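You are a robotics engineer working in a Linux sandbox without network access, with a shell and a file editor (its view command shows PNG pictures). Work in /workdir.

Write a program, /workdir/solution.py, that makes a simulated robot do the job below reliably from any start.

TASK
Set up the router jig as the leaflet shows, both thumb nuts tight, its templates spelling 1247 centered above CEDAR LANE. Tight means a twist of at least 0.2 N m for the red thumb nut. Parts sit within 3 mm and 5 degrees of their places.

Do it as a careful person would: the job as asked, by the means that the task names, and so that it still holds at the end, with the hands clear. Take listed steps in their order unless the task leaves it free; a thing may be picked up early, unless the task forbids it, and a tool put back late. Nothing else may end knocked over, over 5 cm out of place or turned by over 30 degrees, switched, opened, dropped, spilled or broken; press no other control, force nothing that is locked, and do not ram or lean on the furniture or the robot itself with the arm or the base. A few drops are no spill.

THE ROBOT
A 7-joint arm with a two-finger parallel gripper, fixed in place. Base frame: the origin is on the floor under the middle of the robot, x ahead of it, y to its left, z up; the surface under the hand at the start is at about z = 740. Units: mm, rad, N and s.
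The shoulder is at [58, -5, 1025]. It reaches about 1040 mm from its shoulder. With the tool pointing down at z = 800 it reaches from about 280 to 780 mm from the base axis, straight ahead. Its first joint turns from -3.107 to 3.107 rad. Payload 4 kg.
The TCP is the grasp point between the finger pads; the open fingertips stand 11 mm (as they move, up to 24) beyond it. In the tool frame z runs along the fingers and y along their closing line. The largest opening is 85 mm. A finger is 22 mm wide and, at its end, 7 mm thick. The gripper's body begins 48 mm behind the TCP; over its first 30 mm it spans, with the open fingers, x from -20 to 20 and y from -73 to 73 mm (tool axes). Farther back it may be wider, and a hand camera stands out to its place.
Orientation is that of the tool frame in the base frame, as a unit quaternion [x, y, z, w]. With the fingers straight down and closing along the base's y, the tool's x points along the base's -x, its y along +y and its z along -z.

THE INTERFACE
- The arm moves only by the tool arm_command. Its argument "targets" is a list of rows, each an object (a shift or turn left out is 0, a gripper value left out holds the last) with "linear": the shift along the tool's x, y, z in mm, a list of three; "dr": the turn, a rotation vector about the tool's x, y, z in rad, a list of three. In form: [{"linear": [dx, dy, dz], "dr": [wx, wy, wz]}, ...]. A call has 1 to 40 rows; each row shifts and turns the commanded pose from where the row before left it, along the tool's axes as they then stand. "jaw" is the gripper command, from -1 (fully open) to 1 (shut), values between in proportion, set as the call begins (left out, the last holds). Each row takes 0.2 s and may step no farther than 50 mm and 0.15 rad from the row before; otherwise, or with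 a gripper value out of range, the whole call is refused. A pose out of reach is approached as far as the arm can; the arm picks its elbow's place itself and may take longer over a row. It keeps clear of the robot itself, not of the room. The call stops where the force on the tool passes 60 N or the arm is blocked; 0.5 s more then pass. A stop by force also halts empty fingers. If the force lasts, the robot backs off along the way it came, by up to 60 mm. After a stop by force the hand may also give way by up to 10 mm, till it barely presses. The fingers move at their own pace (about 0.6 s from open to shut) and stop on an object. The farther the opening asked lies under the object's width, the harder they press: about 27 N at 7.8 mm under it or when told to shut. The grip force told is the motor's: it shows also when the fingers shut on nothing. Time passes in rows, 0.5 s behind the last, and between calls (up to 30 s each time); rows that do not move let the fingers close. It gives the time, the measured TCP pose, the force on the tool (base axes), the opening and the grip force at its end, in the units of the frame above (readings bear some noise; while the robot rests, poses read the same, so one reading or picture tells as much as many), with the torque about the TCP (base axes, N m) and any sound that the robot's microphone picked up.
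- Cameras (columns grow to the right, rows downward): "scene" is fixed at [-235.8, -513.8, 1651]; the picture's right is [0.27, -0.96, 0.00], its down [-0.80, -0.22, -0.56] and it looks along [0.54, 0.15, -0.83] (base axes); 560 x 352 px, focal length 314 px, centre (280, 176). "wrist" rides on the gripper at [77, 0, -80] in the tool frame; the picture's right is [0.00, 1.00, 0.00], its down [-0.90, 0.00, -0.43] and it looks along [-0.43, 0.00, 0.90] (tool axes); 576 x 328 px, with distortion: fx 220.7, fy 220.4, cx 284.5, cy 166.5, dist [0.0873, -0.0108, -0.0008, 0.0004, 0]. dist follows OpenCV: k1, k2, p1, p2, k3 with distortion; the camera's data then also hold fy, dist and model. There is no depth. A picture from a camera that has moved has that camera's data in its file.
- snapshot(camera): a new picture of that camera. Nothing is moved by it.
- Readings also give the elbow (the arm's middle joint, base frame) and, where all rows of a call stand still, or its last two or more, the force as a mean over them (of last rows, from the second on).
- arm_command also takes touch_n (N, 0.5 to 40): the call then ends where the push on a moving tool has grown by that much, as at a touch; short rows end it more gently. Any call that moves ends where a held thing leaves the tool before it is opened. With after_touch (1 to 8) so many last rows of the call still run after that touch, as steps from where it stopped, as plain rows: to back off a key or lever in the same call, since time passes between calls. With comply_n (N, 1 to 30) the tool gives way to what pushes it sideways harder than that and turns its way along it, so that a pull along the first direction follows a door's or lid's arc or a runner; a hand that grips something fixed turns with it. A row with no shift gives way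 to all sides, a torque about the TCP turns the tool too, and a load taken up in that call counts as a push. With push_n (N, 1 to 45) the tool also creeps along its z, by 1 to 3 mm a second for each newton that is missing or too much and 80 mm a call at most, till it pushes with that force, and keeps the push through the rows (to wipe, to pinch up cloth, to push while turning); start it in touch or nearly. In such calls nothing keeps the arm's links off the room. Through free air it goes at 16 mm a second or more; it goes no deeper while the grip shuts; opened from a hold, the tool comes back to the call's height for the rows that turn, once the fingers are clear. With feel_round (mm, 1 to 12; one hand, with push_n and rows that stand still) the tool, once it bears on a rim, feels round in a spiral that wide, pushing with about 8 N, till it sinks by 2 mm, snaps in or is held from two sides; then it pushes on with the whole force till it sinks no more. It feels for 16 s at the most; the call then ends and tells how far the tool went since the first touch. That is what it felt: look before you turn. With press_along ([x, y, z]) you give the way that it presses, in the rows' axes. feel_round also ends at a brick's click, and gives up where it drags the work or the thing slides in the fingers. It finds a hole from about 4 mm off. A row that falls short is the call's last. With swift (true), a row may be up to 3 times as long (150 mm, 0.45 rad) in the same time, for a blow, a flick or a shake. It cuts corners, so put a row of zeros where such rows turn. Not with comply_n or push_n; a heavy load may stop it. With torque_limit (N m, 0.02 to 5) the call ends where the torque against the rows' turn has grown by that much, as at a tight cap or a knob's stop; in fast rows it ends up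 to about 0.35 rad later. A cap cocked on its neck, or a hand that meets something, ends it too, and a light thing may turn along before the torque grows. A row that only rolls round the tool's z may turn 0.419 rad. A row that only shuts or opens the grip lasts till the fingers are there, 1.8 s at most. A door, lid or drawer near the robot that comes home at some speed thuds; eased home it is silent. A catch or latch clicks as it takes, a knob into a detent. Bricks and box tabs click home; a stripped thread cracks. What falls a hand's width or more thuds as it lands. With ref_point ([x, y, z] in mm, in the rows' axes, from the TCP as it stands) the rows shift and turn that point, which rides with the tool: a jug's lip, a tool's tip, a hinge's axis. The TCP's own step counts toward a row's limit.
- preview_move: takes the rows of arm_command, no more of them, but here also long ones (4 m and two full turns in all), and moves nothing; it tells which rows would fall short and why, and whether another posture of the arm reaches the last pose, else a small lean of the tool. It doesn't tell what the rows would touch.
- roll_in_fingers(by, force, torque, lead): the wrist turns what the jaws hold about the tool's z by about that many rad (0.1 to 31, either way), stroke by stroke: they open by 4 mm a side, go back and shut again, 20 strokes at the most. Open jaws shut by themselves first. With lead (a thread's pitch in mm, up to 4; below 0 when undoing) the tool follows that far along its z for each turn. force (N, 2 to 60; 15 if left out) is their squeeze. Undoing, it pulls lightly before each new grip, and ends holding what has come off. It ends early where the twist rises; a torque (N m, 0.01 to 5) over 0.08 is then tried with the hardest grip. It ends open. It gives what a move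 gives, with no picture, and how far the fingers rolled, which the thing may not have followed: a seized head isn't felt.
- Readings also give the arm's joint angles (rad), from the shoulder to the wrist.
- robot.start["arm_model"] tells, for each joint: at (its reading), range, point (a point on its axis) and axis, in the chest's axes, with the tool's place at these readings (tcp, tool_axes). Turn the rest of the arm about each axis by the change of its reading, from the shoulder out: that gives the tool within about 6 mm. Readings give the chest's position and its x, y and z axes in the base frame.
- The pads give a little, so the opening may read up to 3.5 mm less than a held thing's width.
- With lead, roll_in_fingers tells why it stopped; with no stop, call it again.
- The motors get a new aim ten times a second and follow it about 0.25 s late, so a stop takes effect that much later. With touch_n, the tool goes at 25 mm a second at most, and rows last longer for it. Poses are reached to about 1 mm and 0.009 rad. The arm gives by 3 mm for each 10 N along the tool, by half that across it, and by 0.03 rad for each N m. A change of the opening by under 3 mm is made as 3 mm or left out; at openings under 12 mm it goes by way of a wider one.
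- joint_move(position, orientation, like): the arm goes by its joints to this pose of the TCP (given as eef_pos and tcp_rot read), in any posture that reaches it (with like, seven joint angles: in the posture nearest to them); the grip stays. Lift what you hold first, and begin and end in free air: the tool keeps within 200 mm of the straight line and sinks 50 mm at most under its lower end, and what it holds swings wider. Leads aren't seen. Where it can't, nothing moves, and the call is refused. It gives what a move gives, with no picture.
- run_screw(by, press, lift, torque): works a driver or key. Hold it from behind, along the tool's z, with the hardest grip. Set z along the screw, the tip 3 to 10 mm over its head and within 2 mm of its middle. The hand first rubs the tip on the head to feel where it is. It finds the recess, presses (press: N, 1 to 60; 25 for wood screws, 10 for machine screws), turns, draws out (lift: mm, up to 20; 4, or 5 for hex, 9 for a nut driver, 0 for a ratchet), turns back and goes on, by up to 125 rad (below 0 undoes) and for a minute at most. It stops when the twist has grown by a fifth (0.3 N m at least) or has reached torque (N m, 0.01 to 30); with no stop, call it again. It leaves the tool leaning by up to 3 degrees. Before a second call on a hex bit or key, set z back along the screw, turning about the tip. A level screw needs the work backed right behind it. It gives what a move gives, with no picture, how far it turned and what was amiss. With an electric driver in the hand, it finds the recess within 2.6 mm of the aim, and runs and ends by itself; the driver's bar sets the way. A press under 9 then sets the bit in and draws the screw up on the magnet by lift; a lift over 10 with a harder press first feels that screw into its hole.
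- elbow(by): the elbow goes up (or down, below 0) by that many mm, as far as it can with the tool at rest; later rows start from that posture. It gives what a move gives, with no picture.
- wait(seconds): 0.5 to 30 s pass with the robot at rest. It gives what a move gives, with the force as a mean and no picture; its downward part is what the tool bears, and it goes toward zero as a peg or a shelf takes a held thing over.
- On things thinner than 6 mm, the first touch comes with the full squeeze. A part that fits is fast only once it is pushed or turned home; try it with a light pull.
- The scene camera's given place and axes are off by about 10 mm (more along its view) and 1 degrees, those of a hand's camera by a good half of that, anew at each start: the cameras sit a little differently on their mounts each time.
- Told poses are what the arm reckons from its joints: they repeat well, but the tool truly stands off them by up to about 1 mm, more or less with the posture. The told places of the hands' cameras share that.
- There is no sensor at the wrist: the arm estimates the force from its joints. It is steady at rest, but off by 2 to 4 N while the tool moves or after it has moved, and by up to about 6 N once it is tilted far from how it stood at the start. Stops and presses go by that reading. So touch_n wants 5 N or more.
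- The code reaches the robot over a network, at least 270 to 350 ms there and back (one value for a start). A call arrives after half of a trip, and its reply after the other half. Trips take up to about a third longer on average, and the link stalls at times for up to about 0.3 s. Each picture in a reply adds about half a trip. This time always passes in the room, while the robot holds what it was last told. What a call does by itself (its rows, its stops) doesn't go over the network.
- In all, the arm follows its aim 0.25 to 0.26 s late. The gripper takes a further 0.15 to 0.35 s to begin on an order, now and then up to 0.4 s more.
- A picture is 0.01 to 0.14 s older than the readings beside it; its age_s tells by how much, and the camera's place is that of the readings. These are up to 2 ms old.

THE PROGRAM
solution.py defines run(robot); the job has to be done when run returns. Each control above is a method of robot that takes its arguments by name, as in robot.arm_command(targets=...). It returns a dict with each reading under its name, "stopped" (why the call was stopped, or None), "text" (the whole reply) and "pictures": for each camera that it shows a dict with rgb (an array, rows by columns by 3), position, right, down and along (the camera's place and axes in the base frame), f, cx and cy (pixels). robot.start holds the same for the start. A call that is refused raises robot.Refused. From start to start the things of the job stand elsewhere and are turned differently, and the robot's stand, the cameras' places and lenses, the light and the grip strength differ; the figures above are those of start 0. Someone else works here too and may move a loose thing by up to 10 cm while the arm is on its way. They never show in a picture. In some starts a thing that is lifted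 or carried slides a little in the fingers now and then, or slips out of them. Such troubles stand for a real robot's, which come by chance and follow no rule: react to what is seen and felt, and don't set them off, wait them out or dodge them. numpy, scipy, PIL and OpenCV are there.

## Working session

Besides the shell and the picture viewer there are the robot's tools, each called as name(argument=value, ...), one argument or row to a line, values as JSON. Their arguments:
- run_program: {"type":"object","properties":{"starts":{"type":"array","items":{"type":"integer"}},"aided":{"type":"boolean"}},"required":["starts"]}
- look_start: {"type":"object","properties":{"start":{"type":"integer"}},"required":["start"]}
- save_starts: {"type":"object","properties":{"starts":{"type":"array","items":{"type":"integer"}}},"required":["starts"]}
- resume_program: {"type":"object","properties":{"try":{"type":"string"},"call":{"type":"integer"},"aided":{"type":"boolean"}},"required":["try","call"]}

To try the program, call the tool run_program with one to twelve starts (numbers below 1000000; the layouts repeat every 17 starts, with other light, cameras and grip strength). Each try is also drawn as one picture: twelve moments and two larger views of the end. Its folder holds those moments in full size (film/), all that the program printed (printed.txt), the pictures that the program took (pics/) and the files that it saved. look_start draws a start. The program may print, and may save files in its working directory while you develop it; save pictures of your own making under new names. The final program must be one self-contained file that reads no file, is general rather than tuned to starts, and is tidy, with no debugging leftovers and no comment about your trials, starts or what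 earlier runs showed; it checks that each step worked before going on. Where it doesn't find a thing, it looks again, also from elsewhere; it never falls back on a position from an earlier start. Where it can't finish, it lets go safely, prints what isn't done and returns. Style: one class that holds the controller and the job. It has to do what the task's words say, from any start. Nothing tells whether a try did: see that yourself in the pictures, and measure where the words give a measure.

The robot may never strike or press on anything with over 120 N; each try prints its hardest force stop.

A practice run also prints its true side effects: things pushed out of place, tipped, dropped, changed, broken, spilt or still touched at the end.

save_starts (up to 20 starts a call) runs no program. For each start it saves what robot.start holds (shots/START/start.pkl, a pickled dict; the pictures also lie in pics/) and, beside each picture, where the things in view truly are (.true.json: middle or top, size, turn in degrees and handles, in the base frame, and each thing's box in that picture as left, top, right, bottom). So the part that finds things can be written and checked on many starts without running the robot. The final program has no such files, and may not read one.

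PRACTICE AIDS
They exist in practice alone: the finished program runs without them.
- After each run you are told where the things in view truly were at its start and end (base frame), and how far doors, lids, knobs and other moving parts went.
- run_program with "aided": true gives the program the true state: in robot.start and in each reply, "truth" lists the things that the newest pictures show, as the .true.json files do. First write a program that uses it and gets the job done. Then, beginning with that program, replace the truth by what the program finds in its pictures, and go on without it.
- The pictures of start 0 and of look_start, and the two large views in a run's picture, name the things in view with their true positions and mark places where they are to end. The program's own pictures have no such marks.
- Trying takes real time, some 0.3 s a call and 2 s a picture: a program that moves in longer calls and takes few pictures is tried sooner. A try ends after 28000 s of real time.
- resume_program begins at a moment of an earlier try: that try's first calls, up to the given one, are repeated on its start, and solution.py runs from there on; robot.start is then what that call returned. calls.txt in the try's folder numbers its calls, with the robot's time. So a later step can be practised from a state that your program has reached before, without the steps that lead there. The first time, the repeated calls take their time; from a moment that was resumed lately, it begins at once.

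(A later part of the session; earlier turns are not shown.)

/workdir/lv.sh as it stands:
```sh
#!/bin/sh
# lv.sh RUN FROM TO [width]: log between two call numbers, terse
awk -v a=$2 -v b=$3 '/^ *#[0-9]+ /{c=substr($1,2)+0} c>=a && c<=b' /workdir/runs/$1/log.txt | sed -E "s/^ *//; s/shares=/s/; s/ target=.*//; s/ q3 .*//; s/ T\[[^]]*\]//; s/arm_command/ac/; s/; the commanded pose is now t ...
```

```bash
cd /workdir; cat src/d_move.py
```

```text
    # -------------------------------------------------------------------------------------- moving

    def call(self, control, **arguments):
        """Use one of the robot's controls; gives why it stopped, if it did."""
        self.state = getattr(self.robot, control)(**arguments)
        return self.state["stopped"]

    def tool(self):
        return frame(self.state["eef_pos"], Rotation.from_quat(self.state["tcp_rot"]).as_matrix())

    def bearing(self, pose):
        """The direction in which a pose lies from the arm's first joint, and its distance."""
        offset = (pose[:3, 3] - self.chest - self.arm["point"][0])[:2]
        return np.arctan2(offset[1], offset[0]), norm(offset)

    def chain(self, angles):
        """The tool's pose at these joint angles, and how each joint moves it."""
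        moved, axes, points = frame(self.chest), [], []
        for axis, point, angle in zip(np.array(self.arm["axis"]), self.arm["point"], angles - self.arm["at"]):
            axes.append(moved[:3, :3] @ axis)
            points.append(carry(moved, point))
            moved = moved @ frame(point, axis * angle) @ frame(np.negative(point))
        tool = moved @ frame(self.arm["tcp"], squared_up(self.arm["tool_axes"]))
        return tool, np.c_[np.cross(axes, tool[:3, 3] - points), axes]

    def posture(self, pose):
        """The joint angles that reach a pose with the elbow up, and how far they stay from their limits."""
        bearing = self.bearing(pose)[0]
        angles = np.array([bearing, 0.6, 0, 1.5, 0, 1.0, wrap(yaw_of(pose) - bearing)])
        free, scale = [0, 1, 3, 4, 5, 6], np.array([1, 1, 1, 300, 300, 300.0])
        for _ in range(30):
            tool, slopes = self.chain(angles)
            miss, slopes = np.r_[pose[:3, 3] - tool[:3, 3], turn_of(pose @ inverse(tool))] * scale, slopes[free] * scale
            if norm(miss) < 0.5:
                angles[6] = wrap(angles[6])
                low, high = np.transpose(self.arm["range"])
                return angles, min(*(angles - low), *(high - angles), angles[3] - 0.16)
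            step = np.linalg.solve(slopes @ slopes.T + 25 * np.eye(6), slopes @ miss)
            angles[free] += step * min(1, 0.5 / np.abs(step).max())
        return angles, -1.0

    def near_leaflet(self, pose):
        x, y, z = carry(inverse(self.jig) @ pose, hand_points(WIDE_OPEN)).T
        return np.any((np.abs(x) < 260) & (y > 120 + 0.65 * (z + JIG_HEIGHT)))

    def overhang(self, pose, opening=WIDE_OPEN):
        """How far the hand reaches out past the ends of the bench."""
        return max(0.0, np.abs(carry(inverse(self.jig) @ pose, hand_points(opening))[:, 0]).max() - SPAN)

    def within_reach(self, pose):
        return not self.near_leaflet(pose) and self.posture(pose)[1] > 0.06

    def follow(self, poses, **options):
        """Move the tool through the poses, a row each; gives why it stopped, if it did."""
        for first in range(0, len(poses), 40):
            rows = []
            for pose in poses[first:first + 40]:
                step = inverse(self.aim) @ pose
                rows.append({"linear": step[:3, 3].tolist(), "dr": turn_of(step).tolist()})
                self.aim = frame(pose[:3, 3], squared_up(pose[:3, :3].T))
            stopped = self.call("arm_command", targets=rows, **options)
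            if stopped or gap(self.aim, self.tool()) > 8:
                self.aim = self.tool()
                return stopped or "the arm fell short"
        return None

    def move(self, poses, **options):
        """Follow poses through free air."""
        stopped = self.follow(poses, **options)
        if stopped:
            raise Failed(f"a move was stopped: {stopped}")

    def set_opening(self, opening):
        self.follow([self.aim], jaw=1 - 2 * opening / WIDE_OPEN)

    def clearance(self, pose, opening):
        """How far the hand and what it holds are above the height at which they pass over everything."""
        points = hand_points(round(opening))
        if self.held:
            points = np.vstack([points, corners_of(Record(kind=self.held.kind, pose=self.held.grip))])
        return carry(pose, points)[:, 2].min() - self.jig[2, 3] - CRUISE

    def inward(self, pose):
        """The way from a pose to the near edge of the bed, where the arm reaches well and nothing stands."""
        way = (carry(self.jig, (0, -100, 0)) - pose[:3, 3]) * (1, 1, 0)
        return way / max(norm(way), 100)

    def raised(self, pose, opening, clearance=0.0):
        """The pose lifted to that clearance, and drawn in as far as the arm needs to reach it."""
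        lifted = nudged(pose, (0, 0, max(0.0, clearance - self.clearance(pose, opening))))
        drawn = (nudged(lifted, shift * self.inward(pose)) for shift in range(0, 150, 6))
        return next((pose for pose in drawn if self.posture(pose)[1] > 0.03), lifted)

    def travel(self, goal, opening=None):
        """Go up, across and down to the goal; empty fingers take the given opening once they are up."""
        jaw = {"jaw": 1 - 2 * opening / WIDE_OPEN} if opening and abs(opening - self.state["width"]) > 2 else {}
        narrowest = min(self.state["width"], opening or WIDE_OPEN)
        start, end = self.raised(self.aim, narrowest), self.raised(goal, narrowest)
        turns = self.posture(end)[0] - self.state["joint angles"]
        across = between(start, end, 35)
        straight = (gap(start, end) < 300 and np.abs(turns[[0, 2, 4, 6]]).max() < 0.45
                    and not any(self.near_leaflet(pose) for pose in across[:-1]))
        first, last = (start, end) if straight else self.swing_ends(start, end, narrowest)
        up, down = route(self.aim, start, first), route(last, end, goal)
        if up and (jaw or not straight):
            self.move(up[:-1])
            up = []
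        if straight:
            self.move(up + across + [end] * bool(down) + down[:-1], **jaw)
        else:
            self.go_by_joints(last)
            if down or jaw:
                self.move(down[:-1] or [goal], **jaw)

    def swing_ends(self, start, end, opening):
        """Where a move by joints has to begin and end to pass leaflet and furniture and not to sag onto anything."""
        for back in (0, 40, 80, 130, 200):
            ends = [self.raised(nudged(pose, back * self.inward(pose)), opening) for pose in (start, end)]
            first = self.posture(ends[0])[0] if back else self.state["joint angles"]
            way = [self.chain(angles)[0] for angles in np.linspace(first, self.posture(ends[1])[0], 12)]
            if not any(self.near_leaflet(pose) or self.overhang(pose) for pose in way[1:-1]):
                break
        heights = [self.clearance(pose, opening) for pose in way]
        sag = (np.linspace(heights[0], heights[-1], 12) - heights).max()
        return [self.raised(pose, opening, sag) for pose in ends]

    def go_by_joints(self, goal):
        first, last = self.state["joint angles"], self.posture(goal)[0]
        try:
            stopped = self.call("joint_move", position=goal[:3, 3].tolist(), like=last.tolist(),
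                                orientation=Rotation.from_matrix(goal[:3, :3]).as_quat().tolist())
        except self.robot.Refused:
            way = np.linspace(first, last, int(np.abs(last - first).sum() / 0.05) + 3)[1:-1]
            stopped = self.follow([self.chain(angles)[0] for angles in way] + [goal])
        self.aim = self.tool() if stopped else goal
        if stopped:
            raise Failed(f"a move was stopped: {stopped}")

    def settle(self, goal, arm, tolerance):
        """Bring the tool to the goal so that points at that arm from it are within tolerance, as seen from above.

        The robot ends each move a little off and ignores very short ones, so it goes aside and comes anew.
        """
        turn_errors, shift_errors = [], []
        for _ in range(20):
            turn, shift = turn_of(self.tool() @ inverse(goal)), self.tool()[:3, 3] - goal[:3, 3]
            if abs(turn[2]) * arm > tolerance or norm(turn) > 0.012:
                turn_errors.append(turn_of(self.tool() @ inverse(self.aim)))
                turned = nudged(goal, turn=-np.sum(turn_errors, 0) / (len(turn_errors) + 2))
                aside = nudged(turned, turn=(0, 0, 0.025))
                self.move(between(self.aim, aside, 10) + [aside, turned])
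            elif norm(shift[:2]) > tolerance or abs(shift[2]) > 1.5:
                shift_errors.append(self.tool()[:3, 3] - self.aim[:3, 3])
                shifted = frame(goal[:3, 3] - np.sum(shift_errors, 0) / (len(shift_errors) + 2), self.aim[:3, :3])
                self.move([nudged(shifted, aside) for aside in ((4, 0, 2), (4, 0, 2), (0, 4, 2), (0, 4, 2), (0, 0, 0))])
            else:
                return

    # ------------------------------------------------------------------------------------- looking

    def snapshot(self):
        reply = self.robot.snapshot(camera="wrist")
        return self.view_of(reply["pictures"]["wrist"], self.state["width"])

    def look(self, point, height, heading, lean=0.2, back=0.0):
        """A view from that height over a point, or from as near as the arm gets.

        The camera is on the hand's side toward heading and stands back along that line; lean lifts it.
        """
        for shift, turn in product((0, 40, 80, 130, 200), (0, np.pi, np.pi / 2, -np.pi / 2)):
            turned = flat(yaw=heading + turn) @ FINGERS_DOWN @ frame(turn=(0, lean, 0))
            place = carry(flat(*point, heading + turn), (back, 0, height)) + shift * self.inward(frame(point))
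            goal = frame(place - carry(turned, (self.mount @ self.mount_error)[:3, 3]), turned[:3, :3])
            goal = nudged(goal, (0, 0, max(0.0, -self.clearance(goal, WIDE_OPEN))))
            if self.within_reach(goal) and not self.overhang(goal):
                self.travel(goal, WIDE_OPEN)
                return self.snapshot()
        raise Failed("a place to look from is out of reach")

    def look_over(self, x, y, z, height, heading, **options):
        """The same, for a point and heading in the jig's frame."""
        return self.look(carry(self.jig, (x, y, z)), height, yaw_of(self.jig) + heading, **options)

    def note(self, views, *levels):
        """Bring the list of loose parts up to date with the views."""
        def plain(point):
            return any(self.in_sight(view, point + [(8, 8, 0), (8, -8, 0), (-8, 8, 0), (-8, -8, 0)]).all()
                       and norm((point - self.eye(view)[:3, 3])[:2]) < 0.8 * (self.eye(view)[2, 3] - point[2])
                       for view in views)

        found = [part for part in self.find_parts(views, levels or (self.table + 20, self.table + 55))
                 if not any(self.alike(part, other) and part.sign == other.sign for other in self.placed)]
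        parts = found + [old for old in self.loose if not any(self.alike(old, part) for part in found)
                         and not all(plain(hole) for hole in holes_of(old))]
        self.loose = [part for k, part in enumerate(parts)
                      if self.count(parts[:k] + self.placed, [part.kind]) < STOCK.get(part.kind, np.inf)]

    def look_twice(self, part, height, turn=0.0):
        """Views from over the two halves of a rail, or from over either side of a smaller part."""
        if part.kind in RAILS:
            points, turn = carry(part.pose, [(-110, 0, 0), (110, 0, 0)]), turn + np.pi / 2
        else:
            points = carry(flat(*part.pose[:3, 3], self.bearing(part.pose)[0]), [(0, -45, 0), (0, 45, 0)])
        heading = yaw_of(self.aim) + wrap(2 * (yaw_of(part.pose) + turn - yaw_of(self.aim))) / 2
        return [self.look(point, height, heading, back=15)
                for point in sorted(points, key=lambda point: norm(point - self.aim[:3, 3]))]

    def look_around(self, part):
        """See where a part has got to."""
        self.note(self.look_twice(part, FAR))

    def find_jig(self):
        """Find the bed, first where the scene camera shows it and then all around."""
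        scene = self.set_balance(self.view_of(self.robot.snapshot(camera="scene")["pictures"]["scene"]))
        around = [flat(yaw=turn) @ flat(450, 0, TABLE_Z + JIG_HEIGHT, -np.pi / 2) for turn in (0, -.8, -1.6, .8, 1.6)]
        for guess in [self.find_bed(scene)[1]] + around:
            for _ in range(2):
                self.jig = guess
                match, guess = self.find_bed(self.set_balance(self.look_over(0, 0, 0, FAR + 40, np.pi / 2)))
                if match < 0.5:
                    break
                if gap(guess, self.jig) < 100:
                    self.jig = guess
                    return
        raise Failed("the jig is nowhere to be seen")

    def sight_bed(self, rise=0):
        """The bed's rough pose, from above it, and close views of its two ends."""
        overview = self.look_over(0, 0, rise, FAR + 40, np.pi / 2)
        rough = max((self.fit("bed", guess, [overview], (12, 8, 5, 3, 2), LEVEL)
                     for guess in (self.jig, self.find_bed(overview)[1])), key=lambda fitted: fitted.match).pose
        return rough, [self.look(carry(rough, (x, 0, rise)), NEAR, yaw_of(rough) + heading)
                       for x, heading in ((POST_X, np.pi), (-POST_X, np.pi), (-POST_X, 0), (POST_X, 0))]

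    def check_jig(self):
        """See whether the bed has slid; if so, the parts on it have gone along."""
        fitted = self.fit("bed", *self.sight_bed(), spread=LEVEL)
        slide, ends = fitted.pose @ inverse(self.jig), carry(self.jig, [(-POST_X, 0, 0), (POST_X, 0, 0)])
        if fitted.sure and norm((carry(slide, ends) - ends)[:, :2]).max() > 0.7:
            self.jig = fitted.pose
            for part in self.placed:
                part.pose = slide @ part.pose
        self.jig_in_doubt = False

    def survey(self, rise):
        """Find the jig, calibrate the hand camera over the templates, and list the loose parts.

        All views are taken rise higher than usual.
        """
        self.mount_error, self.calibrated, self.table = np.eye(4), False, TABLE_Z
        self.find_jig()
        views, wide = [], []
        for side in (-1, 1):
            out, x, z = np.pi * (side < 0), side * 365, rise - 20
            wide += [self.look_over(side * far, y, z, FAR, out) for far, y in ((190, -150), (340, -80), (470, -20))]
            views += [wide[-2], self.look_over(x, -65, z, 230, np.pi / 2 - side * 0.6, lean=0.6, back=-40),
                      self.look_over(x, -65, z, NEAR, np.pi / 2, lean=-0.1, back=50),
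                      self.look_over(side * 335, -65, z, 190, out + np.pi)]
        marks = self.calibrate(views)
        self.jig, ends = self.sight_bed(rise)
        self.refine_mount(marks + [Record(kind="bed", pose=self.jig, views=ends)], (5, 3, 2), (2, 1.5), (1.5,))
        fitted = self.fit("bed", self.jig, ends, spread=LEVEL)
        if fitted.score < 0.6:
            raise Failed("the bed is not where it seemed to be")
        self.jig = fitted.pose
        self.note(wide + views[1:4] + views[5:], self.table + 21)
```

```bash
cd /workdir; cat src/e_job.py; cat solution.py; cat mk.sh
```

```text
    # --------------------------------------------------------------------------- choosing a grip

    def room(self, points, others):
        """The least distance from the points to the table, the bed and the other parts."""
        least = points[:, 2].min() - self.table + 3
        for other in others + [Record(kind="bed", pose=self.jig)]:
            local, boxes = carry(inverse(other.pose), points), BOXES[other.kind]
            local = local[np.all((local > boxes[:, 0].min(0) - 6) & (local < boxes[:, 1].max(0) + 6), 1), None]
            if len(local):
                least = min(least, np.maximum(boxes[:, 0] - local, local - boxes[:, 1]).max(-1).min())
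        return least

    def wrist_turn(self, tool, other):
        """How far the wrist turns between two poses of the tool."""
        return abs(wrap(yaw_of(tool) - self.bearing(tool)[0]) - wrap(yaw_of(other) - self.bearing(other)[0]))

    def best_end(self, part, way, places, others):
        """Of the places, the handiest to which a grip can bring a part among the others, and its cost."""
        hold, options = inverse(uprighted(between_pads(inverse(way.hold), part.kind))), []
        for place in places:
            tool = place @ hold
            swing = norm(turn_of(place @ inverse(part.pose))) if part.kind in RAILS else 0.0
            cost = 0.25 * self.wrist_turn(part.pose @ way.hold, tool) + 3 * swing
            options.append((cost + 0.2 * abs(wrap(yaw_of(tool) - self.bearing(tool)[0])), place, tool))
        for cost, place, tool in sorted(options, key=lambda option: option[0]):
            if self.within_reach(tool) and self.within_reach(nudged(tool, (0, 0, 40))):
                if self.room(carry(tool, hand_points(way.width + 7)), others) > 0.5:
                    return cost, place
        return DETOUR, None

    def plan(self, part, target):
        """Choose a grip, and the pose to bring the part to; none if it has to be set aside and taken anew."""
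        places = [target @ flat(yaw=turn) for turn in like_turns(part.kind)]
        others = [other for other in self.loose + self.placed if other is not part and gap(other.pose, part.pose) < 350]
        tipped = part.kind == "thumb nut" and part.pose[2, 2] < 0.85
        best = Record(cost=np.inf)
        for way in tipped_grips(part) if tipped else (grip_on(part, choice) for choice in GRIPS[part.kind]):
            if way.cost > best.cost:
                break
            tool = part.pose @ way.hold
            way.cost += (0.8 * (GRIP_DEPTH - way.depth) + 0.25 * self.wrist_turn(self.aim, tool)
                         + 0.2 * self.overhang(tool @ frame((0, 0, -HOVER)), way.opening)
                         + 5 * sum(gap(tool, tried) < 30 and abs(tool[:3, 1] @ tried[:3, 1]) > 0.9 for tried in self.blocked))
            if way.cost > best.cost or way.depth < 3:
                continue
            way.cost += 3 * max(0.0, 2 - self.room(carry(tool, hand_points(way.opening)), others))
            if way.cost < best.cost and self.within_reach(tool) and self.within_reach(tool @ frame((0, 0, -HOVER))):
                extra, way.target = (0.0, None) if way.aside else self.best_end(part, way, places, self.placed)
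                way.cost += extra + 4 * max(0.0, 0.25 - self.posture(tool)[1])
                best = min(best, way, key=lambda option: option.cost)
        if best.cost == np.inf:
            raise Failed("the arm does not reach it")
        return best

    # ---------------------------------------------------------------------------- handling a part

    def find(self, kind, sign, near):
        """The nearest loose part of that kind; if none is known the bench is searched, and again from elsewhere."""
        views, stops = [], [(x, y + shift, -20, height, heading)
                            for shift, height, heading in ((0, FAR, np.pi / 2), (-40, 200, 0))
                            for y, way in ((-150, 1), (30, -1), (-280, 1)) for x in way * np.linspace(-480, 480, 9)]
        while stops and not any((part.kind, part.sign) == (kind, sign) for part in self.loose):
            with suppress(*self.troubles):
                views = views[-4 * (kind in RAILS) or len(views):] + [self.look_over(*stops.pop(0))]
                self.note(views)
        return min((part for part in self.loose if (part.kind, part.sign) == (kind, sign)), default=None,
                   key=lambda part: gap(part.pose, near))

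    def shows(self, part, fitted, view):
        """Whether it is the part that has been fitted."""
        return fitted.sure and (not part.sign or self.read_glyph(part.kind, fitted.pose, view)[1] == part.sign)

    def locate(self, part):
        """Measure a loose part from two sides, and its neighbours with it; if it is gone, see where it has got to."""
        for height, turn in ((NEAR, 0), (NEAR + 30, np.pi / 2)):
            views = self.look_twice(part, height, turn)
            fitted = self.measure(part.kind, part.pose, views)
            if self.shows(part, fitted, views[-1]):
                part.pose = fitted.pose
                self.note(views, part.pose[2, 3])
                self.loose = [other for other in self.loose
                              if not (self.alike(other, part) and other.sign == part.sign)] + [part]
                return
        self.loose = [other for other in self.loose if other is not part]
        self.look_around(part)
        raise Failed("it is no longer where it was")

    def approach(self, part, way):
        """Bring the open fingers round a part, after a last look at it."""
        self.travel(part.pose @ way.hold @ frame((0, 0, -HOVER)), way.opening)
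        view = self.snapshot()
        fitted = self.fit(part.kind, part.pose, [view], (6, 4, 3, 2, 1.5), (5, 5, .03, .0003, .0003, .1))
        if self.shows(part, fitted, view):
            part.pose = fitted.pose
        elif part is not self.doubted:
            self.doubted = part
            raise Failed("it is not seen under the hand")
        grasp = part.pose @ way.hold
        self.move(between(self.aim, grasp @ frame((0, 0, -THICK - PIN_HEIGHT)), 15))
        if self.follow(between(self.aim, nudged(self.aim, grasp[:3, 3] - self.tool()[:3, 3]), 3), touch_n=TOUCH):
            short = gap(self.tool(), grasp)
            self.follow(between(self.aim, self.aim @ frame((0, 0, -2))))
            if short > min(3.0, way.depth - 2):
                self.blocked.append(grasp)
                raise Failed("the fingers met something")

    def pick(self, part, way):
        """Grip a loose part and lift it a little."""
        self.approach(part, way)
        self.set_opening(0)
        if not -4 < self.state["width"] - way.width < 2.5:
            self.set_opening(way.opening)
            self.blocked.append(self.aim)
            raise Failed("the fingers did not close on it")
        grip = between_pads(inverse(self.tool()) @ part.pose, part.kind)
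        self.held = Record(kind=part.kind, sign=part.sign, grip=grip, way=way)
        self.loose = [other for other in self.loose if other is not part]
        if way.depth >= FIRM_DEPTH:
            self.vacated.append(flat(*part.pose[:3, 3], yaw_of(part.pose)))
        self.move(between(self.aim, nudged(self.aim, (0, 0, 15)), 5))

    def in_hand(self):
        """The held part, where it is now."""
        return Record(kind=self.held.kind, sign=self.held.sign, pose=self.tool() @ self.held.grip)

    def holding(self):
        return self.state["width"] > self.held.way.width - 4

    def check_grip(self):
        """See how the held part lies in the fingers; it can pivot and slide in them, but not upward."""
        if not self.holding():
            raise Failed("it slipped out of the fingers")
        held, view = self.held, self.snapshot()
        for sag in (2, .01):
            spread = (1, .5, sag / 3, .0003, .05, .0003) if held.kind == "thumb nut" else (3, .5, sag, .0003, .05, .005)
            fitted = self.fit(held.kind, view.tool @ held.grip, [view], (8, 5, 3, 2, 1.5), spread)
            if fitted.pose[2, 3] < (view.tool @ held.grip)[2, 3] + 0.3:
                break
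        if not fitted.sure:
            raise Failed("it is not seen in the fingers")
        held.grip = between_pads(inverse(view.tool) @ fitted.pose, held.kind, 0.5)

    def release(self):
        """Open the fingers and lift them off the part."""
        self.loose.append(self.in_hand())
        width, self.held = self.held.way.width, None
        self.set_opening(width + 7)
        self.move(between(self.aim, nudged(self.aim, (0, 0, 40)), 10))

    def lower(self, depth):
        """Go down that far, or till something is touched."""
        self.follow(between(self.aim, nudged(self.aim, (0, 0, -depth)), 2.5), touch_n=TOUCH)

    def set_aside(self):
        """Lay the held part down where a part has lain before and there is room."""
        held = self.held
        margins = skin(BOXES[held.kind][0] + ((-12, -16, 5), (12, 16, 0)), 6)
        for spot in self.vacated:
            places = [spot @ flat(yaw=turn) for turn in (like_turns(held.kind) if held.kind in RAILS else ANY_TURN)]
            places = [place for place in places if self.room(carry(place, margins), self.loose + self.placed) > 0]
            way = Record(hold=inverse(held.grip), width=held.way.width)
            place = self.best_end(self.in_hand(), way, places, self.loose + self.placed)[1]
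            if place is not None:
                self.travel(place @ flat(z=20) @ inverse(uprighted(held.grip)))
                self.lower(place[2, 3] + 20 - THICK - self.table)
                return self.release()
        raise Failed("there is no room to put it down")

    def draw_in(self):
        """Shift a part on which the fingers have little hold to a freer place close by, nearer the robot."""
        part, others = self.in_hand(), self.loose + self.placed
        top = carry(part.pose, skin(BOXES[part.kind][0] * (1, 1, 0), 6)) - (0, 0, 15)

        def merit(shift):
            room = min(self.room(top + share * shift, others) for share in (0.5, 1))
            return min(room, 6) + 0.1 * shift @ self.inward(part.pose) - 50 * (not self.within_reach(nudged(self.aim, shift)))

        self.move(between(self.aim, nudged(self.aim, max(ring((0, 0), 40, 12)[0], key=merit)), 5))
        self.lower(self.in_hand().pose[2, 3] - THICK - self.table)
        self.release()

    def recover(self):
        """Put down what is still in the fingers, or see where it fell."""
        if self.holding():
            return self.set_aside() if self.held.way.depth >= FIRM_DEPTH else self.draw_in()
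        part, self.held = self.in_hand(), None
        self.look_around(part)

    # ---------------------------------------------------------------------------- fitting the parts

    def line_up(self, target, entry):
        """Hold the part just over the pegs that it is to go on, whose tops are entry above its underside."""
        over = target @ flat(z=entry + 5)
        self.travel(over @ inverse(self.held.grip))
        self.check_grip()
        self.settle(over @ inverse(self.held.grip), np.abs(SHAPES[self.held.kind].holes).max(), 0.35)

    def feel_round(self, width):
        """Press down lightly and feel about for a way in."""
        self.call("arm_command", targets=[{}] * 10, push_n=10, feel_round=width,
                  press_along=(-self.tool()[2, :3]).tolist())
        self.aim, self.jig_in_doubt = self.tool(), True

    def insert(self, target, entry, slack):
        """Lower the held part onto its pegs, feeling for them where it catches."""
        def left():
            return self.in_hand().pose[2, 3] - target[2, 3]

        self.line_up(target, entry)
        sunk, widths = np.inf, [2, 2, 3, 4]
        while widths:
            before = left()
            self.lower(before + 0.5) if sunk > 2 else self.feel_round(widths.pop(0))
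            if left() > slack or not self.holding():
                self.check_grip()
            if left() < slack:
                return self.release()
            sunk = before - left()
        raise Failed("it does not go onto its pegs")

    def sits(self, part, step, slack):
        """Whether a part is seen to lie the right way round with its holes on their pegs, and not too high."""
        holes = np.array([(*hole, 0) for hole in SHAPES[part.kind].holes])
        on_seat = inverse(self.jig @ step.place) @ part.pose
        offsets = [carry(on_seat @ flat(yaw=turn), holes) - holes for turn in like_turns(part.kind)]
        return part.pose[2, 2] > 0.9 and any(norm(offset[:, :2]).max() < step.play and -5 < offset[:, 2].min()
                                             and offset[:, 2].max() < slack + 1 for offset in offsets)

    def bring(self, step, slack):
        """Get a part onto its pegs, and look to see that it is; what goes wrong on the way is done over."""
        trouble = "it does not sit on its pegs"
        for _ in range(20):
            try:
                if self.held:
                    self.recover()
                if self.jig_in_doubt:
                    self.check_jig()
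                part = self.find(step.kind, step.sign, self.jig @ step.place)
                if part is None:
                    trouble = "it is nowhere to be seen"
                    break
                self.locate(part)
                if self.sits(part, step, slack):
                    return part
                self.pick(part, self.plan(part, self.jig @ step.place))
                if self.held.way.target is not None:
                    self.insert(self.held.way.target, step.entry, slack)
            except self.troubles as reason:
                trouble = reason
        raise Failed(trouble)

    def turn_nut(self, nut):
        """Run a nut down its stud and give it a last twist with the hardest grip; gives whether it resisted."""
        width = 2 * NUT_RADIUS
        height = self.jig[2, 3] + RAIL_TOP + THICK + 4 + fingertip(width)
        grasp = flat(*nut.pose[:2, 3], height, self.bearing(nut.pose)[0]) @ FINGERS_DOWN
        self.travel(grasp, width + 12)
        self.jig_in_doubt = True
        for _ in range(4):
            self.settle(grasp, NUT_RADIUS, 0.5)
            stopped = self.call("roll_in_fingers", by=15, lead=THREAD_PITCH, torque=TIGHT)
            self.aim = self.tool()
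            grasp = frame(grasp[:3, 3], self.aim[:3, :3])
            if stopped:
                break
        self.set_opening(0)
        resisted = self.follow([self.aim @ flat(yaw=turn) for turn in np.arange(1, 13) * 0.04], torque_limit=0.25)
        self.set_opening(width + 12)
        self.move(between(self.aim, nudged(self.aim, (0, 0, 40)), 10))
        return any("torque" in reason or "N m" in reason for reason in (stopped, resisted) if reason)

    def screw_on(self, step):
        """Set a nut on its stud and turn it till it is tight and seen to be down on its bar."""
        tight = False
        for _ in range(5):
            nut = self.bring(step, THREAD_LENGTH + SLACK)
            if tight and self.sits(nut, step, SLACK):
                return nut
            with suppress(*self.troubles):
                tight = self.turn_nut(nut)
        raise Failed("it does not get tight")

    def install(self, step):
        step.part = self.screw_on(step) if step.kind == "thumb nut" else self.bring(step, SLACK)
        self.loose = [other for other in self.loose if other is not step.part]
        self.placed.append(step.part)
        self.blocked = []

    # -------------------------------------------------------------------------------------- the job

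    @staticmethod
    def steps():
        """The parts in the leaflet's order: each one's place, and how far its pegs stand above its underside."""
        def step(kind, x, y, z, peg_top, yaw=0.0, sign=None):
            return Record(kind=kind, sign=sign, place=flat(x, y, z, yaw), part=None,
                          entry=peg_top - z + SHAPES[kind].thick, play=6 if kind == "thumb nut" else 2)

        return ([step("wide rail", 0, 0, RAIL_TOP, STUD_TOP)]
                + [step("narrow rail", 0, y, RAIL_TOP, DOWEL_TOP) for y in (POST_Y, -POST_Y)]
                + [step("clamp bar", x, 0, RAIL_TOP + THICK, STUD_TOP, np.pi / 2) for x in (-POST_X, POST_X)]
                + [step("thumb nut", x, 0, RAIL_TOP + THICK + NUT_HEIGHT, STUD_TOP) for x in (-POST_X, POST_X)]
                + [step("digit" if sign.isdigit() else "letter", x, row * (POST_Y + PIN_Y) / 2, RAIL_TOP + THICK,
                        RAIL_TOP + THICK, sign=sign) for word, row, first in WORDS for sign, x in zip(word, COLUMNS[first:])])

    def check_all(self, steps):
        """Look over the templates once more; one that does not sit is done again."""
        views = [self.look_over(x, 0, RAIL_TOP, NEAR + 30, np.pi / 2) for x in (-140, -50, 50, 140)]
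        for step in steps:
            if step.sign:
                nearest = sorted(views, key=lambda view: gap(self.eye(view), step.part.pose))[:2]
                fitted = self.measure(step.kind, step.part.pose, nearest)
                if not (fitted.sure and self.sits(Record(kind=step.kind, pose=fitted.pose), step, SLACK)):
                    self.placed = [other for other in self.placed if other is not step.part]
                    self.loose.append(step.part)
                    step.part = None
                    self.install(step)

    def stand_clear(self):
        """Put down whatever is held, and lift the hand away."""
        if self.held and self.holding():
            with suppress(*self.troubles):
                self.set_aside()
        if self.held and self.holding():
            with suppress(*self.troubles):
                self.lower(self.aim[2, 3] - self.table)
                self.release()
        self.follow(between(self.aim, nudged(self.aim, (0, 0, max(0.0, self.table + 220 - self.aim[2, 3])))))

    def get_bearings(self):
        """Survey the bench, if need be again from other heights."""
        for rise in (0, 30):
            with suppress(*self.troubles):
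                return self.survey(rise)
        return self.survey(-15)

    def work(self):
        steps = []
        try:
            self.get_bearings()
            steps = self.steps()
            for step in steps:
                self.install(step)
            self.check_all(steps)
        except self.troubles as trouble:
            left = ", ".join(f"{step.kind} {step.sign or ''}".strip() for step in steps if step.part is None)
            print(f"Stopped, as {trouble}. Not done: {left or ('the last check' if steps else 'the whole job')}.")
        else:
            print("The jig is set up: 1247 above CEDAR LANE, both nuts tight.")
        self.stand_clear()
import sys; sys.path.insert(0,'/workdir')
from harness import *
def run(robot):
    j=Dev(robot)
    try: j.work()
    except Exception: traceback.print_exc(file=j.out); traceback.print_exc(limit=-2)
    j.checkpoint('end')
cd /workdir; cat src/*.py > job.py
```

```bash
cd /workdir; cat harness.py; ./lv.sh 023_start203 157 330 170 | head -150
```

```text
"""dev only: logging / recording / checkpoints round the job"""
import pickle,time,os,traceback,copy,gzip
import numpy as np
import job
from job import *
np.set_printoptions(precision=2,suppress=True,linewidth=200)
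def ps(p): return '(%.2f %.2f %.2f y%.2f t%.2f)'%(*p[:3,3],np.degrees(yaw_of(p)),np.degrees(tilt_of(p)))
class Rec:
    def __init__(s,robot,log,record=True):
        s.robot=robot; s.start=robot.start; s.Refused=robot.Refused; s.n=0; s.log=log; s.f=open('rec.pkl','wb') if record else None
        if s.f: pickle.dump(('start',{},robot.start),s.f)
    def __getattr__(s,name):
        def f(**k):
            r=getattr(s.robot,name)(**k); s.n+=1
            if s.f: pickle.dump((name,k,r),s.f); s.f.flush()
            o={a:b for a,b in k.items() if a not in('targets','like','orientation','position')}
            if name=='snapshot': s.log('  #%d snap'%s.n)
            else:
                s.log('  #%d %.0fs %s%s %s -> %s F%s T%s w%.1f q3 %.2f q7 %.2f %s'%(s.n,r['time_s'],name,'[%d]'%len(k['targets']) if 'targets' in k else '',{a:(round(b,2) if isinstance(b,float) else b) for a,b in o.items()} or '',r['eef_pos'],r['contact_force'],r['torque'],r['width'],r['joint angles'][2],r['joint angles'][6],
                  ''))
                if name not in('arm_command','joint_move') or r['stopped'] or 'push_n' in k or 'sound' in r['text']: s.log('     TEXT',' | '.join(l for l in r['text'].split('\n') if l.split(':')[0] not in KNOWN).replace('; the commanded pose now lies on the row\'s line, as far along as the tool got','').replace('the force on the tool changed by as much as was asked','TOUCH'))
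            return r
        return f
KNOWN={"joints allow a turn about the tool's z of",'text','time_s','eef_pos','tcp_rot','contact_force','torque','width','finger_force','joint angles','elbow','chest position','chest axes','pictures','truth'}
class Replay:
    class Refused(Exception): pass
    class End(BaseException): pass
    def __init__(s,run):
        s.f=open(run+'/rec.pkl','rb'); s.start=pickle.load(s.f)[2]
    def __getattr__(s,name):
        def f(**k):
            try: n,kk,r=pickle.load(s.f)
            except EOFError: raise Replay.End('eof')
            if n!=name: raise Replay.End('diverged %s %s'%(n,name))
            return r
        return f
def records(run):
    f=open(run+'/rec.pkl','rb'); out=[]
    while True:
        try: out.append(pickle.load(f))
        except EOFError: return out
def short(x):
    if isinstance(x,np.ndarray) and x.shape==(4,4): return ps(x)
    if isinstance(x,Record):
        d=vars(x)
        if 'image' in d: return 'view'
        return '<'+' '.join('%s'%short(d[k]) if k in('kind','sign','pose') else '%s=%s'%(k,short(d[k])) for k in ('kind','sign','pose','score','shares','swell','hold','opening','depth','cost','target') if d.get(k) is not None)+'>'
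    if isinstance(x,(list,tuple)): return '['+', '.join(short(y) for y in x)+']'
    if isinstance(x,(float,np.floating)): return '%.2f'%x
    return str(x)
class Dev(RouterJigJob):
    depth=0; quiet=0
    def __init__(s,robot,record=True,out='log.txt'):
        s.out=open(out,'w'); s.t0=time.time(); super().__init__(Rec(robot,s.log,record))
    def log(s,*a): print(' '*s.depth+' '.join(map(str,a)),file=s.out,flush=True)
    def checkpoint(s,tag):
        if getattr(s,'nock',0): return
        d={k:v for k,v in vars(s).items() if k not in('robot','out','t0','state','marks','depth','lastm','troubles')}
        pickle.dump(d,open('ck_%d.pkl'%s.robot.n,'wb')); s.log('CHECKPOINT',s.robot.n,tag,'real %.0fs'%(time.time()-s.t0),'cpu %.0fs'%time.process_time())
    @classmethod
    def resume(cls,robot,run,n):
        s=cls.__new__(cls); s.out=open('log.txt','w'); s.t0=time.time(); vars(s).update(pickle.load(open('/workdir/runs/%s/ck_%d.pkl'%(run,n),'rb')))
        s.robot=Rec(robot,s.log); s.troubles=(Failed,robot.Refused); s.robot.n=n; s.state=robot.start; return s
def trace(name,args=True,quiet=False,ck=False,extra=None):
    if not hasattr(RouterJigJob,name): return
    def f(s,*a,**k):
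        if ck: s.checkpoint(name+' '+short(a[:2]))
        show=not s.quiet
        if show and name!='fit': s.log('>',name,short(a) if args else '')
        s.depth+=1; s.quiet+=quiet
        try: r=getattr(RouterJigJob,name)(s,*a,**k)
        except Failed as e:
            s.log('FAILED in',name,':',e); raise
        finally: s.depth-=1; s.quiet-=quiet
        if name=='measure': s.lastm=r
        if show and (r is not None or extra): s.log('<',name,a[0] if name=='fit' else '',short(r) if r is not None else '',extra(s) if extra else '')
        return r
    setattr(Dev,name,f)
mnt=lambda s:'mount %s %s table %.2f'%(s.mount_error[:3,3],np.degrees(turn_of(s.mount_error)),s.table)
for n in ('survey','install','check_all','insert','turn_nut','recover'): trace(n,ck=True)
for n in ('find_jig','approach','find','look_around','plan','pick','release','lower','feel_round','fit','find_bed','set_aside','line_up','draw_in','stand_clear'): trace(n)
trace('check_grip',extra=lambda s:'grip '+rpy(FINGERS_DOWN@s.held.grip)+' in jig '+rpy(inverse(s.jig)@s.tool()@s.held.grip))
trace('measure',args=False,quiet=True)
trace('locate',extra=lambda s:' '.join(rpy(inverse(s.jig)@s.lastm.pose).split()))
trace('settle',extra=lambda s:ps(s.tool()))
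trace('note',args=False,quiet=True,extra=lambda s:' '.join('%s(%.0f,%.0f,%.0f,t%.0f)'%(p.sign or p.kind[:2],*(inverse(s.jig)@p.pose)[:3,3],np.degrees(tilt_of(p.pose))) for p in s.loose)); trace('calibrate',args=False,quiet=True,extra=mnt); trace('refine_mount',args=False,quiet=True,extra=mnt)
def offline(run,n):
    """job object at checkpoint n with all views of the run (by call number)"""
    R=records('/workdir/runs/'+run); j=RouterJigJob.__new__(RouterJigJob); vars(j).update(pickle.load(open('/workdir/runs/%s/ck_%d.pkl'%(run,n),'rb')))
    j.__dict__.setdefault('balance',np.ones(3,np.float32))
    first=int(open('/workdir/runs/%s/log.txt'%run).read().split('#')[1].split()[0])-1
    V={}; st=R[0][2]
    for i,(name,k,r) in enumerate(R):
        if name=='snapshot':
            if 'wrist' in r['pictures']: V[i+first]=j.view_of(r['pictures']['wrist'],st['width'])
        else: st=r
    j.state=st
    return j,V
def rpy(p):
    a=Rotation.from_matrix(p[:3,:3]).as_euler('ZYX',degrees=True); return '(%.2f %.2f %.2f yaw %.2f pitch %.2f roll %.2f)'%(*p[:3,3],*a)

def replay(run):
    """rerun the code on the recorded replies, writing checkpoints into the run's folder"""
    os.chdir('/workdir/runs/'+run); j=Dev(Replay('.'),record=False,out='/tmp/replay.txt')
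    try: j.work()
    except (Replay.End,Exception) as e: print('ended',repr(e))
    os.chdir('/workdir')
trace('check_jig',extra=lambda s:'jig '+rpy(s.jig))
< locate   (-205.15 0.01 20.55 yaw 90.04 pitch -0.00 roll -0.04)
#158 396s joint_move  -> [729.2, 45.3, 923.8] F[-0.3, -4.2, 1.1] w85.3
#160 404s joint_move  -> [643.2, 45.7, 923.5] F[-0.9, -0.6, 1.4] w85.3
#162 407s ac[4]  -> [557.7, -39.3, 923.9] F[-1.5, 0.3, 1.1] w85.3
#164 410s ac[4]  -> [472.7, -124.4, 923.3] F[-1.9, 2.8, 2.7] w85.3
#166 412s ac[4]  -> [388.1, -209.0, 923.2] F[-1.9, -0.5, 1.1] w85.3
#168 415s ac[4]  -> [303.6, -294.1, 923.6] F[1.2, -1.0, -0.1] w85.3
#170 418s ac[4]  -> [218.0, -378.7, 923.6] F[0.0, -0.9, -0.1] w85.3
#172 421s ac[4]  -> [134.1, -463.6, 923.4] F[-1.7, 0.3, 0.0] w85.3
#174 429s joint_move  -> [134.0, -548.1, 922.9] F[-1.4, 0.5, 1.6] w85.3
#176 434s ac[6]  -> [261.6, -674.6, 923.0] F[-3.0, -0.2, 0.8] w85.3
< find  <clamp bar (369.34 -672.09 755.32 y44.78 t19.38)> 
#178 437s ac[4]  -> [359.6, -659.0, 839.5] F[-2.8, 0.1, 2.2] w85.3
#180 440s ac[3]  -> [441.1, -621.4, 837.9] F[-2.1, -0.1, 1.3] w85.3
< locate   (223.62 73.14 -52.34 yaw -151.85 pitch 0.04 roll 0.02)
< plan  <hold=(-9.60 6.05 18.70 y169.35 t140.47) opening=34 depth=3.14 cost=26.34> 
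#182 448s ac[5]  -> [444.0, -581.8, 858.6] F[-0.9, -0.9, 0.2] w85.3
#183 451s joint_move  -> [391.2, -625.4, 862.3] F[-0.5, -0.9, 0.9] w85.3
#184 454s ac[7] {jaw: 0.2} -> [382.9, -664.5, 805.9] F[-1.2, -0.1, -0.4] w33.6
< fit clamp bar <(369.42 -672.71 755.27 y45.20 t20.17) score=0.85 s[0.85 0.75 0.  ]> 
#186 455s ac[2]  -> [371.6, -673.5, 787.7] F[-1.9, -0.4, 1.1] w33.6
#187 457s ac[6] {touch_n: 6.0} -> [362.8, -680.2, 775.1] F[-1.3, -0.5, 2.0] w33.6
#188 459s ac[1] {jaw: 1.0} -> [363.6, -680.3, 775.9] F[-1.3, 1.4, 0.3] w0.0
#189 460s ac[1] {jaw: 0.2} -> [363.4, -680.2, 775.1] F[-1.1, 1.3, 0.6] w34.0
FAILED in pick : the fingers did not close on it
< find  <clamp bar (369.42 -672.71 755.27 y45.20 t20.17)> 
#190 462s ac[4]  -> [363.5, -680.3, 853.1] F[-0.5, 1.0, 0.7] w34.0
#191 464s ac[6] {jaw: -1.0} -> [360.7, -658.3, 838.9] F[-2.4, -1.8, 2.2] w85.3
#193 466s ac[3]  -> [441.2, -621.5, 839.0] F[-3.4, -0.2, 1.4] w85.3
< locate   (341.12 137.31 -28.56 yaw -172.93 pitch 0.04 roll 0.00)
< plan  <hold=(4.73 -0.00 17.07 y180.00 t168.54) opening=28 depth=8.50 cost=18.10
#195 470s ac[1]  -> [441.9, -621.6, 850.9] F[-2.9, -0.2, 0.2] w85.3
#196 472s ac[7] {jaw: 0.34} -> [375.9, -666.5, 802.5] F[-1.3, -0.7, 0.5] w27.9
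< fit clamp bar <(364.40 -676.71 745.81 y43.51 t0.00) score=0.59 s[0.59 0.21 0.  ]> 
#198 473s ac[2]  -> [370.7, -671.0, 779.6] F[-0.7, 0.4, 2.5] w27.9
#199 475s ac[6] {touch_n: 6.0} -> [369.5, -672.7, 773.4] F[-1.1, 0.9, 3.0] w28.3
TEXT stopped in row 6: TOUCH
#200 476s ac[1]  -> [370.1, -671.7, 774.9] F[-1.8, -0.4, 2.1] w27.9
FAILED in pick : the fingers met something
< find  <clamp bar (364.40 -676.71 745.81 y43.51 t0.00)> 
#201 478s ac[4]  -> [372.0, -665.8, 851.3] F[-3.0, -1.0, -0.2] w27.9
#202 484s joint_move  -> [374.4, -626.0, 851.8] F[-2.2, -0.2, 2.2] w27.9
#203 486s ac[1] {jaw: -1.0} -> [374.1, -625.9, 838.6] F[-2.6, 0.4, 0.8] w85.3
#205 487s ac[1]  -> [374.0, -625.7, 841.5] F[-2.2, 0.4, -0.1] w85.3
#206 493s joint_move  -> [355.4, -664.1, 841.3] F[-1.6, -0.6, -0.1] w85.3
#207 494s ac[1]  -> [355.8, -663.7, 838.4] F[-2.0, -0.9, -0.3] w85.3
< locate   (341.18 139.49 -28.37 yaw -173.40 pitch 0.04 roll 0.00)
< plan  <hold=(4.73 -0.00 17.07 y180.00 t168.54) opening=28 depth=8.50 cost=17.05
#209 497s ac[1]  -> [355.7, -663.5, 850.7] F[-0.8, -2.5, 1.1] w85.3
#210 499s ac[5] {jaw: 0.34} -> [373.7, -669.0, 804.1] F[-1.7, -1.1, 0.6] w27.9
< fit clamp bar <(362.68 -678.58 747.96 y43.59 t0.00) score=0.55 s[0.55 0.15 0.  ]> 
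#212 501s ac[2]  -> [368.2, -672.8, 781.6] F[-2.2, -0.5, 3.4] w27.9
#213 503s ac[6] {touch_n: 6.0} -> [368.1, -674.5, 773.7] F[-2.9, 0.3, 4.1] w27.9
TEXT stopped in row 6: TOUCH
#214 504s ac[1]  -> [368.4, -674.5, 775.7] F[-3.4, -0.6, 1.7] w27.9
FAILED in pick : the fingers met something
< find  <clamp bar (362.68 -678.58 747.96 y43.59 t0.00)> 
#215 506s ac[4]  -> [371.3, -662.3, 850.4] F[-1.1, -0.3, 0.7] w27.9
#216 512s joint_move  -> [372.7, -627.9, 852.0] F[-2.7, -0.3, 1.2] w27.9
#217 514s ac[1] {jaw: -1.0} -> [371.9, -627.8, 838.3] F[-1.8, -0.2, 2.5] w85.3
#219 515s ac[1]  -> [372.1, -628.0, 841.7] F[-1.3, -0.2, 0.7] w85.3
#220 521s joint_move  -> [354.0, -665.6, 840.7] F[-1.1, 0.0, 0.1] w85.3
#221 522s ac[1]  -> [353.9, -665.5, 838.9] F[-0.7, -0.1, 0.3] w85.3
< locate   (341.13 139.60 -28.63 yaw -173.40 pitch 0.04 roll 0.00)
< plan  <hold=(-24.00 2.23 17.26 y180.00 t174.27) opening=33 depth=5.23 cost=20.86
#223 526s ac[1]  -> [354.0, -664.9, 850.1] F[-0.4, -1.2, 0.1] w85.3
#224 528s ac[6] {jaw: 0.22} -> [341.0, -690.9, 805.0] F[-0.4, -0.3, 1.0] w32.8
< fit clamp bar <(362.62 -678.58 748.13 y43.53 t0.00) score=0.47 s[0.47 0.19 0.  ]> 
#226 530s ac[2]  -> [342.8, -691.9, 781.9] F[0.3, -0.9, 1.8] w32.8
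#227 532s ac[6] {touch_n: 6.0} -> [343.6, -693.2, 773.4] F[0.1, 0.7, 2.3] w32.8
TEXT stopped in row 6: TOUCH
#228 533s ac[1]  -> [342.6, -693.2, 775.8] F[0.7, 0.0, 0.7] w32.8
FAILED in pick : the fingers met something
< find  <clamp bar (362.62 -678.58 748.13 y43.53 t0.00)> 
#229 535s ac[4]  -> [344.4, -687.5, 851.4] F[-2.5, -0.3, 1.2] w32.8
#230 536s ac[4] {jaw: -1.0} -> [353.3, -664.6, 839.3] F[-3.1, 0.2, 0.5] w85.3
#232 538s ac[1]  -> [353.4, -665.2, 841.0] F[-3.0, 0.2, -0.1] w85.3
#233 544s joint_move  -> [372.1, -627.9, 841.6] F[-1.9, 0.2, 1.1] w85.3
#234 545s ac[1]  -> [372.0, -627.9, 838.7] F[-1.2, 0.2, 1.2] w85.3
< locate   (342.24 139.22 -28.36 yaw -173.38 pitch 0.04 roll 0.00)
< plan  <hold=(-24.00 2.23 17.26 y180.00 t174.27) opening=33 depth=5.23 cost=23.34
#236 549s ac[1]  -> [372.2, -627.3, 849.7] F[-2.2, -0.1, 1.9] w85.3
#237 554s joint_move  -> [340.4, -691.8, 851.6] F[-1.1, -1.6, 1.0] w85.3
#238 556s ac[3] {jaw: 0.22} -> [339.7, -691.5, 804.1] F[-1.8, -2.2, 1.7] w33.2
< fit clamp bar <(356.88 -683.92 747.44 y43.50 t0.00) score=0.49 s[0.49 0.1  0.  ]> 
#240 558s ac[2]  -> [336.4, -697.3, 780.9] F[-0.4, 0.6, 2.0] w33.2
#241 560s ac[6] {touch_n: 6.0} -> [337.9, -698.4, 773.3] F[-1.3, 0.2, 2.0] w33.6
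TEXT stopped in row 6: TOUCH
#242 561s ac[1]  -> [337.3, -698.3, 774.8] F[-1.4, -0.2, 1.3] w33.2
FAILED in pick : the fingers met something
< find  <clamp bar (356.88 -683.92 747.44 y43.50 t0.00)> 
#243 563s ac[4]  -> [341.0, -686.5, 851.3] F[-0.4, -0.2, -0.5] w33.2
#244 564s ac[4] {jaw: -1.0} -> [347.8, -670.2, 838.9] F[-2.6, -0.2, 1.3] w85.3
#246 566s ac[1]  -> [347.6, -670.1, 841.4] F[-2.4, -0.4, 1.0] w85.3
#247 572s joint_move  -> [367.2, -633.8, 841.5] F[-2.1, -1.9, 2.4] w85.3
#248 573s ac[1]  -> [367.0, -633.4, 838.5] F[-1.8, -0.9, 2.7] w85.3
< locate   (341.85 139.20 -28.52 yaw -173.36 pitch 0.04 roll 0.00)
< plan  <hold=(-24.00 2.23 17.26 y180.00 t174.27) opening=33 depth=5.23 cost=24.68
#250 577s ac[1]  -> [366.8, -633.4, 850.0] F[-2.2, -0.4, 0.7] w85.3
#251 582s joint_move  -> [337.5, -690.4, 852.7] F[-1.7, -1.3, 1.6] w85.3
#252 584s ac[3] {jaw: 0.22} -> [335.5, -696.1, 804.1] F[-2.6, -0.7, 1.9] w32.8
< fit clamp bar <(356.24 -684.77 747.04 y43.53 t0.00) score=0.48 s[0.48 0.19 0.  ]> 
#254 586s ac[2]  -> [335.9, -698.4, 781.5] F[-1.4, -1.0, 3.5] w32.8
#255 588s ac[6] {touch_n: 6.0} -> [337.0, -699.2, 773.5] F[-2.6, -0.8, 4.0] w32.8
TEXT stopped in row 6: TOUCH
#256 589s ac[1]  -> [336.6, -698.8, 775.5] F[-1.0, -1.1, 2.5] w32.8
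FAILED in pick : the fingers met something
< find  <clamp bar (356.24 -684.77 747.04 y43.53 t0.00)> 
#257 591s ac[4]  -> [339.0, -693.1, 850.9] F[-1.6, -1.1, -1.2] w32.8
#258 592s ac[4] {jaw: -1.0} -> [346.9, -671.4, 838.7] F[-1.7, 0.3, 1.4] w84.8
#260 594s ac[1]  -> [346.7, -670.7, 841.9] F[-1.8, -0.2, 0.6] w84.8
#261 600s joint_move  -> [366.4, -634.6, 841.8] F[-1.5, 0.2, -0.5] w84.8
#262 601s ac[1]  -> [366.6, -634.6, 838.3] F[-1.6, 0.0, 1.2] w84.8
< locate   (341.95 139.20 -28.27 yaw -173.36 pitch 0.04 roll 0.00)
< plan  <hold=(14.40 -0.00 17.29 y180.00 t142.76) opening=32 depth=8.50 cost=26.69
#264 605s ac[4]  -> [366.4, -634.0, 876.2] F[-1.9, -0.4, -0.1] w84.8
#265 612s joint_move  -> [384.4, -657.9, 875.5] F[-2.9, -1.2, 0.9] w84.8
#266 614s ac[6] {jaw: 0.25} -> [384.5, -657.8, 796.3] F[-1.8, 0.2, 0.4] w32.3
< fit clamp bar <(358.48 -682.16 746.93 y43.60 t0.00) score=0.52 s[0.52 0.15 0.  ]> 
#268 615s ac[2]  -> [375.9, -664.6, 777.6] F[-3.9, -0.1, -0.6] w32.3
#269 617s ac[6] {touch_n: 6.0} -> [374.2, -668.4, 773.4] F[-3.4, -1.1, 1.4] w32.3
TEXT stopped in row 5: TOUCH
#270 618s ac[1]  -> [374.5, -667.0, 774.2] F[-3.6, -0.2, 0.8] w32.3
FAILED in pick : the fingers met something
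< find  <clamp bar (358.48 -682.16 746.93 y43.60 t0.00)> 
#271 621s ac[7]  -> [374.6, -667.0, 874.1] F[-1.9, -1.6, -1.3] w32.3
#272 627s joint_move  -> [368.4, -631.7, 873.2] F[-1.9, 0.8, 0.6] w32.3
#273 629s ac[4] {jaw: -1.0} -> [368.2, -631.9, 838.5] F[-2.8, -0.8, 1.6] w85.3
#275 630s ac[1]  -> [368.0, -631.6, 841.2] F[-2.6, -1.6, 1.4] w85.3
#276 636s joint_move  -> [349.4, -668.2, 840.8] F[-1.2, 0.2, 1.2] w85.3
#277 638s ac[1]  -> [349.5, -668.5, 838.7] F[-2.0, -0.3, 1.5] w85.3
< locate   (341.42 141.15 -28.87 yaw -173.32 pitch 0.04 roll 0.00)
< plan  <hold=(11.41 -0.00 17.80 y180.00 t151.35) opening=32 depth=8.50 cost=26.85
#279 641s ac[1]  -> [349.7, -668.5, 850.6] F[0.1, -0.8, 1.7] w85.3
#280 643s ac[7] {jaw: 0.25} -> [382.0, -660.0, 801.5] F[-1.8, 0.1, 1.4] w32.3
< fit clamp bar <(360.94 -679.95 747.94 y43.51 t0.00) score=0.47 s[0.47 0.19 0.  ]> 
#282 645s ac[2]  -> [374.7, -666.7, 780.1] F[-2.5, 0.1, 0.9] w32.3
#283 647s ac[6] {touch_n: 6.0} -> [371.9, -669.9, 773.8] F[-2.4, 0.4, 2.1] w32.3
TEXT stopped in row 6: TOUCH
#284 648s ac[1]  -> [373.7, -668.7, 775.2] F[-2.8, 0.3, -0.2] w32.3
FAILED in pick : the fingers met something
< find  <clamp bar (360.94 -679.95 747.94 y43.51 t0.00)> 
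#285 650s ac[6]  -> [372.6, -668.1, 864.3] F[-2.9, -1.0, -0.6] w32.3
#286 656s joint_move  -> [370.6, -629.5, 865.3] F[-1.4, -0.4, -0.9] w32.3
#287 658s ac[3] {jaw: -1.0} -> [371.2, -629.4, 838.8] F[-2.0, 0.1, 0.6] w85.3
#289 659s ac[1]  -> [370.6, -629.7, 841.5] F[-3.0, -0.3, 0.1] w85.3
#290 665s joint_move  -> [352.1, -666.7, 841.9] F[-3.1, 0.5, 1.9] w85.3
#291 666s ac[1]  -> [351.9, -666.8, 839.1] F[-2.5, 0.0, 2.5] w85.3
#293 668s ac[1]  -> [352.3, -666.7, 842.2] F[-2.2, 0.5, 1.6] w85.3
#294 674s joint_move  -> [288.3, -666.1, 843.3] F[-1.1, -1.1, 1.4] w85.3
```

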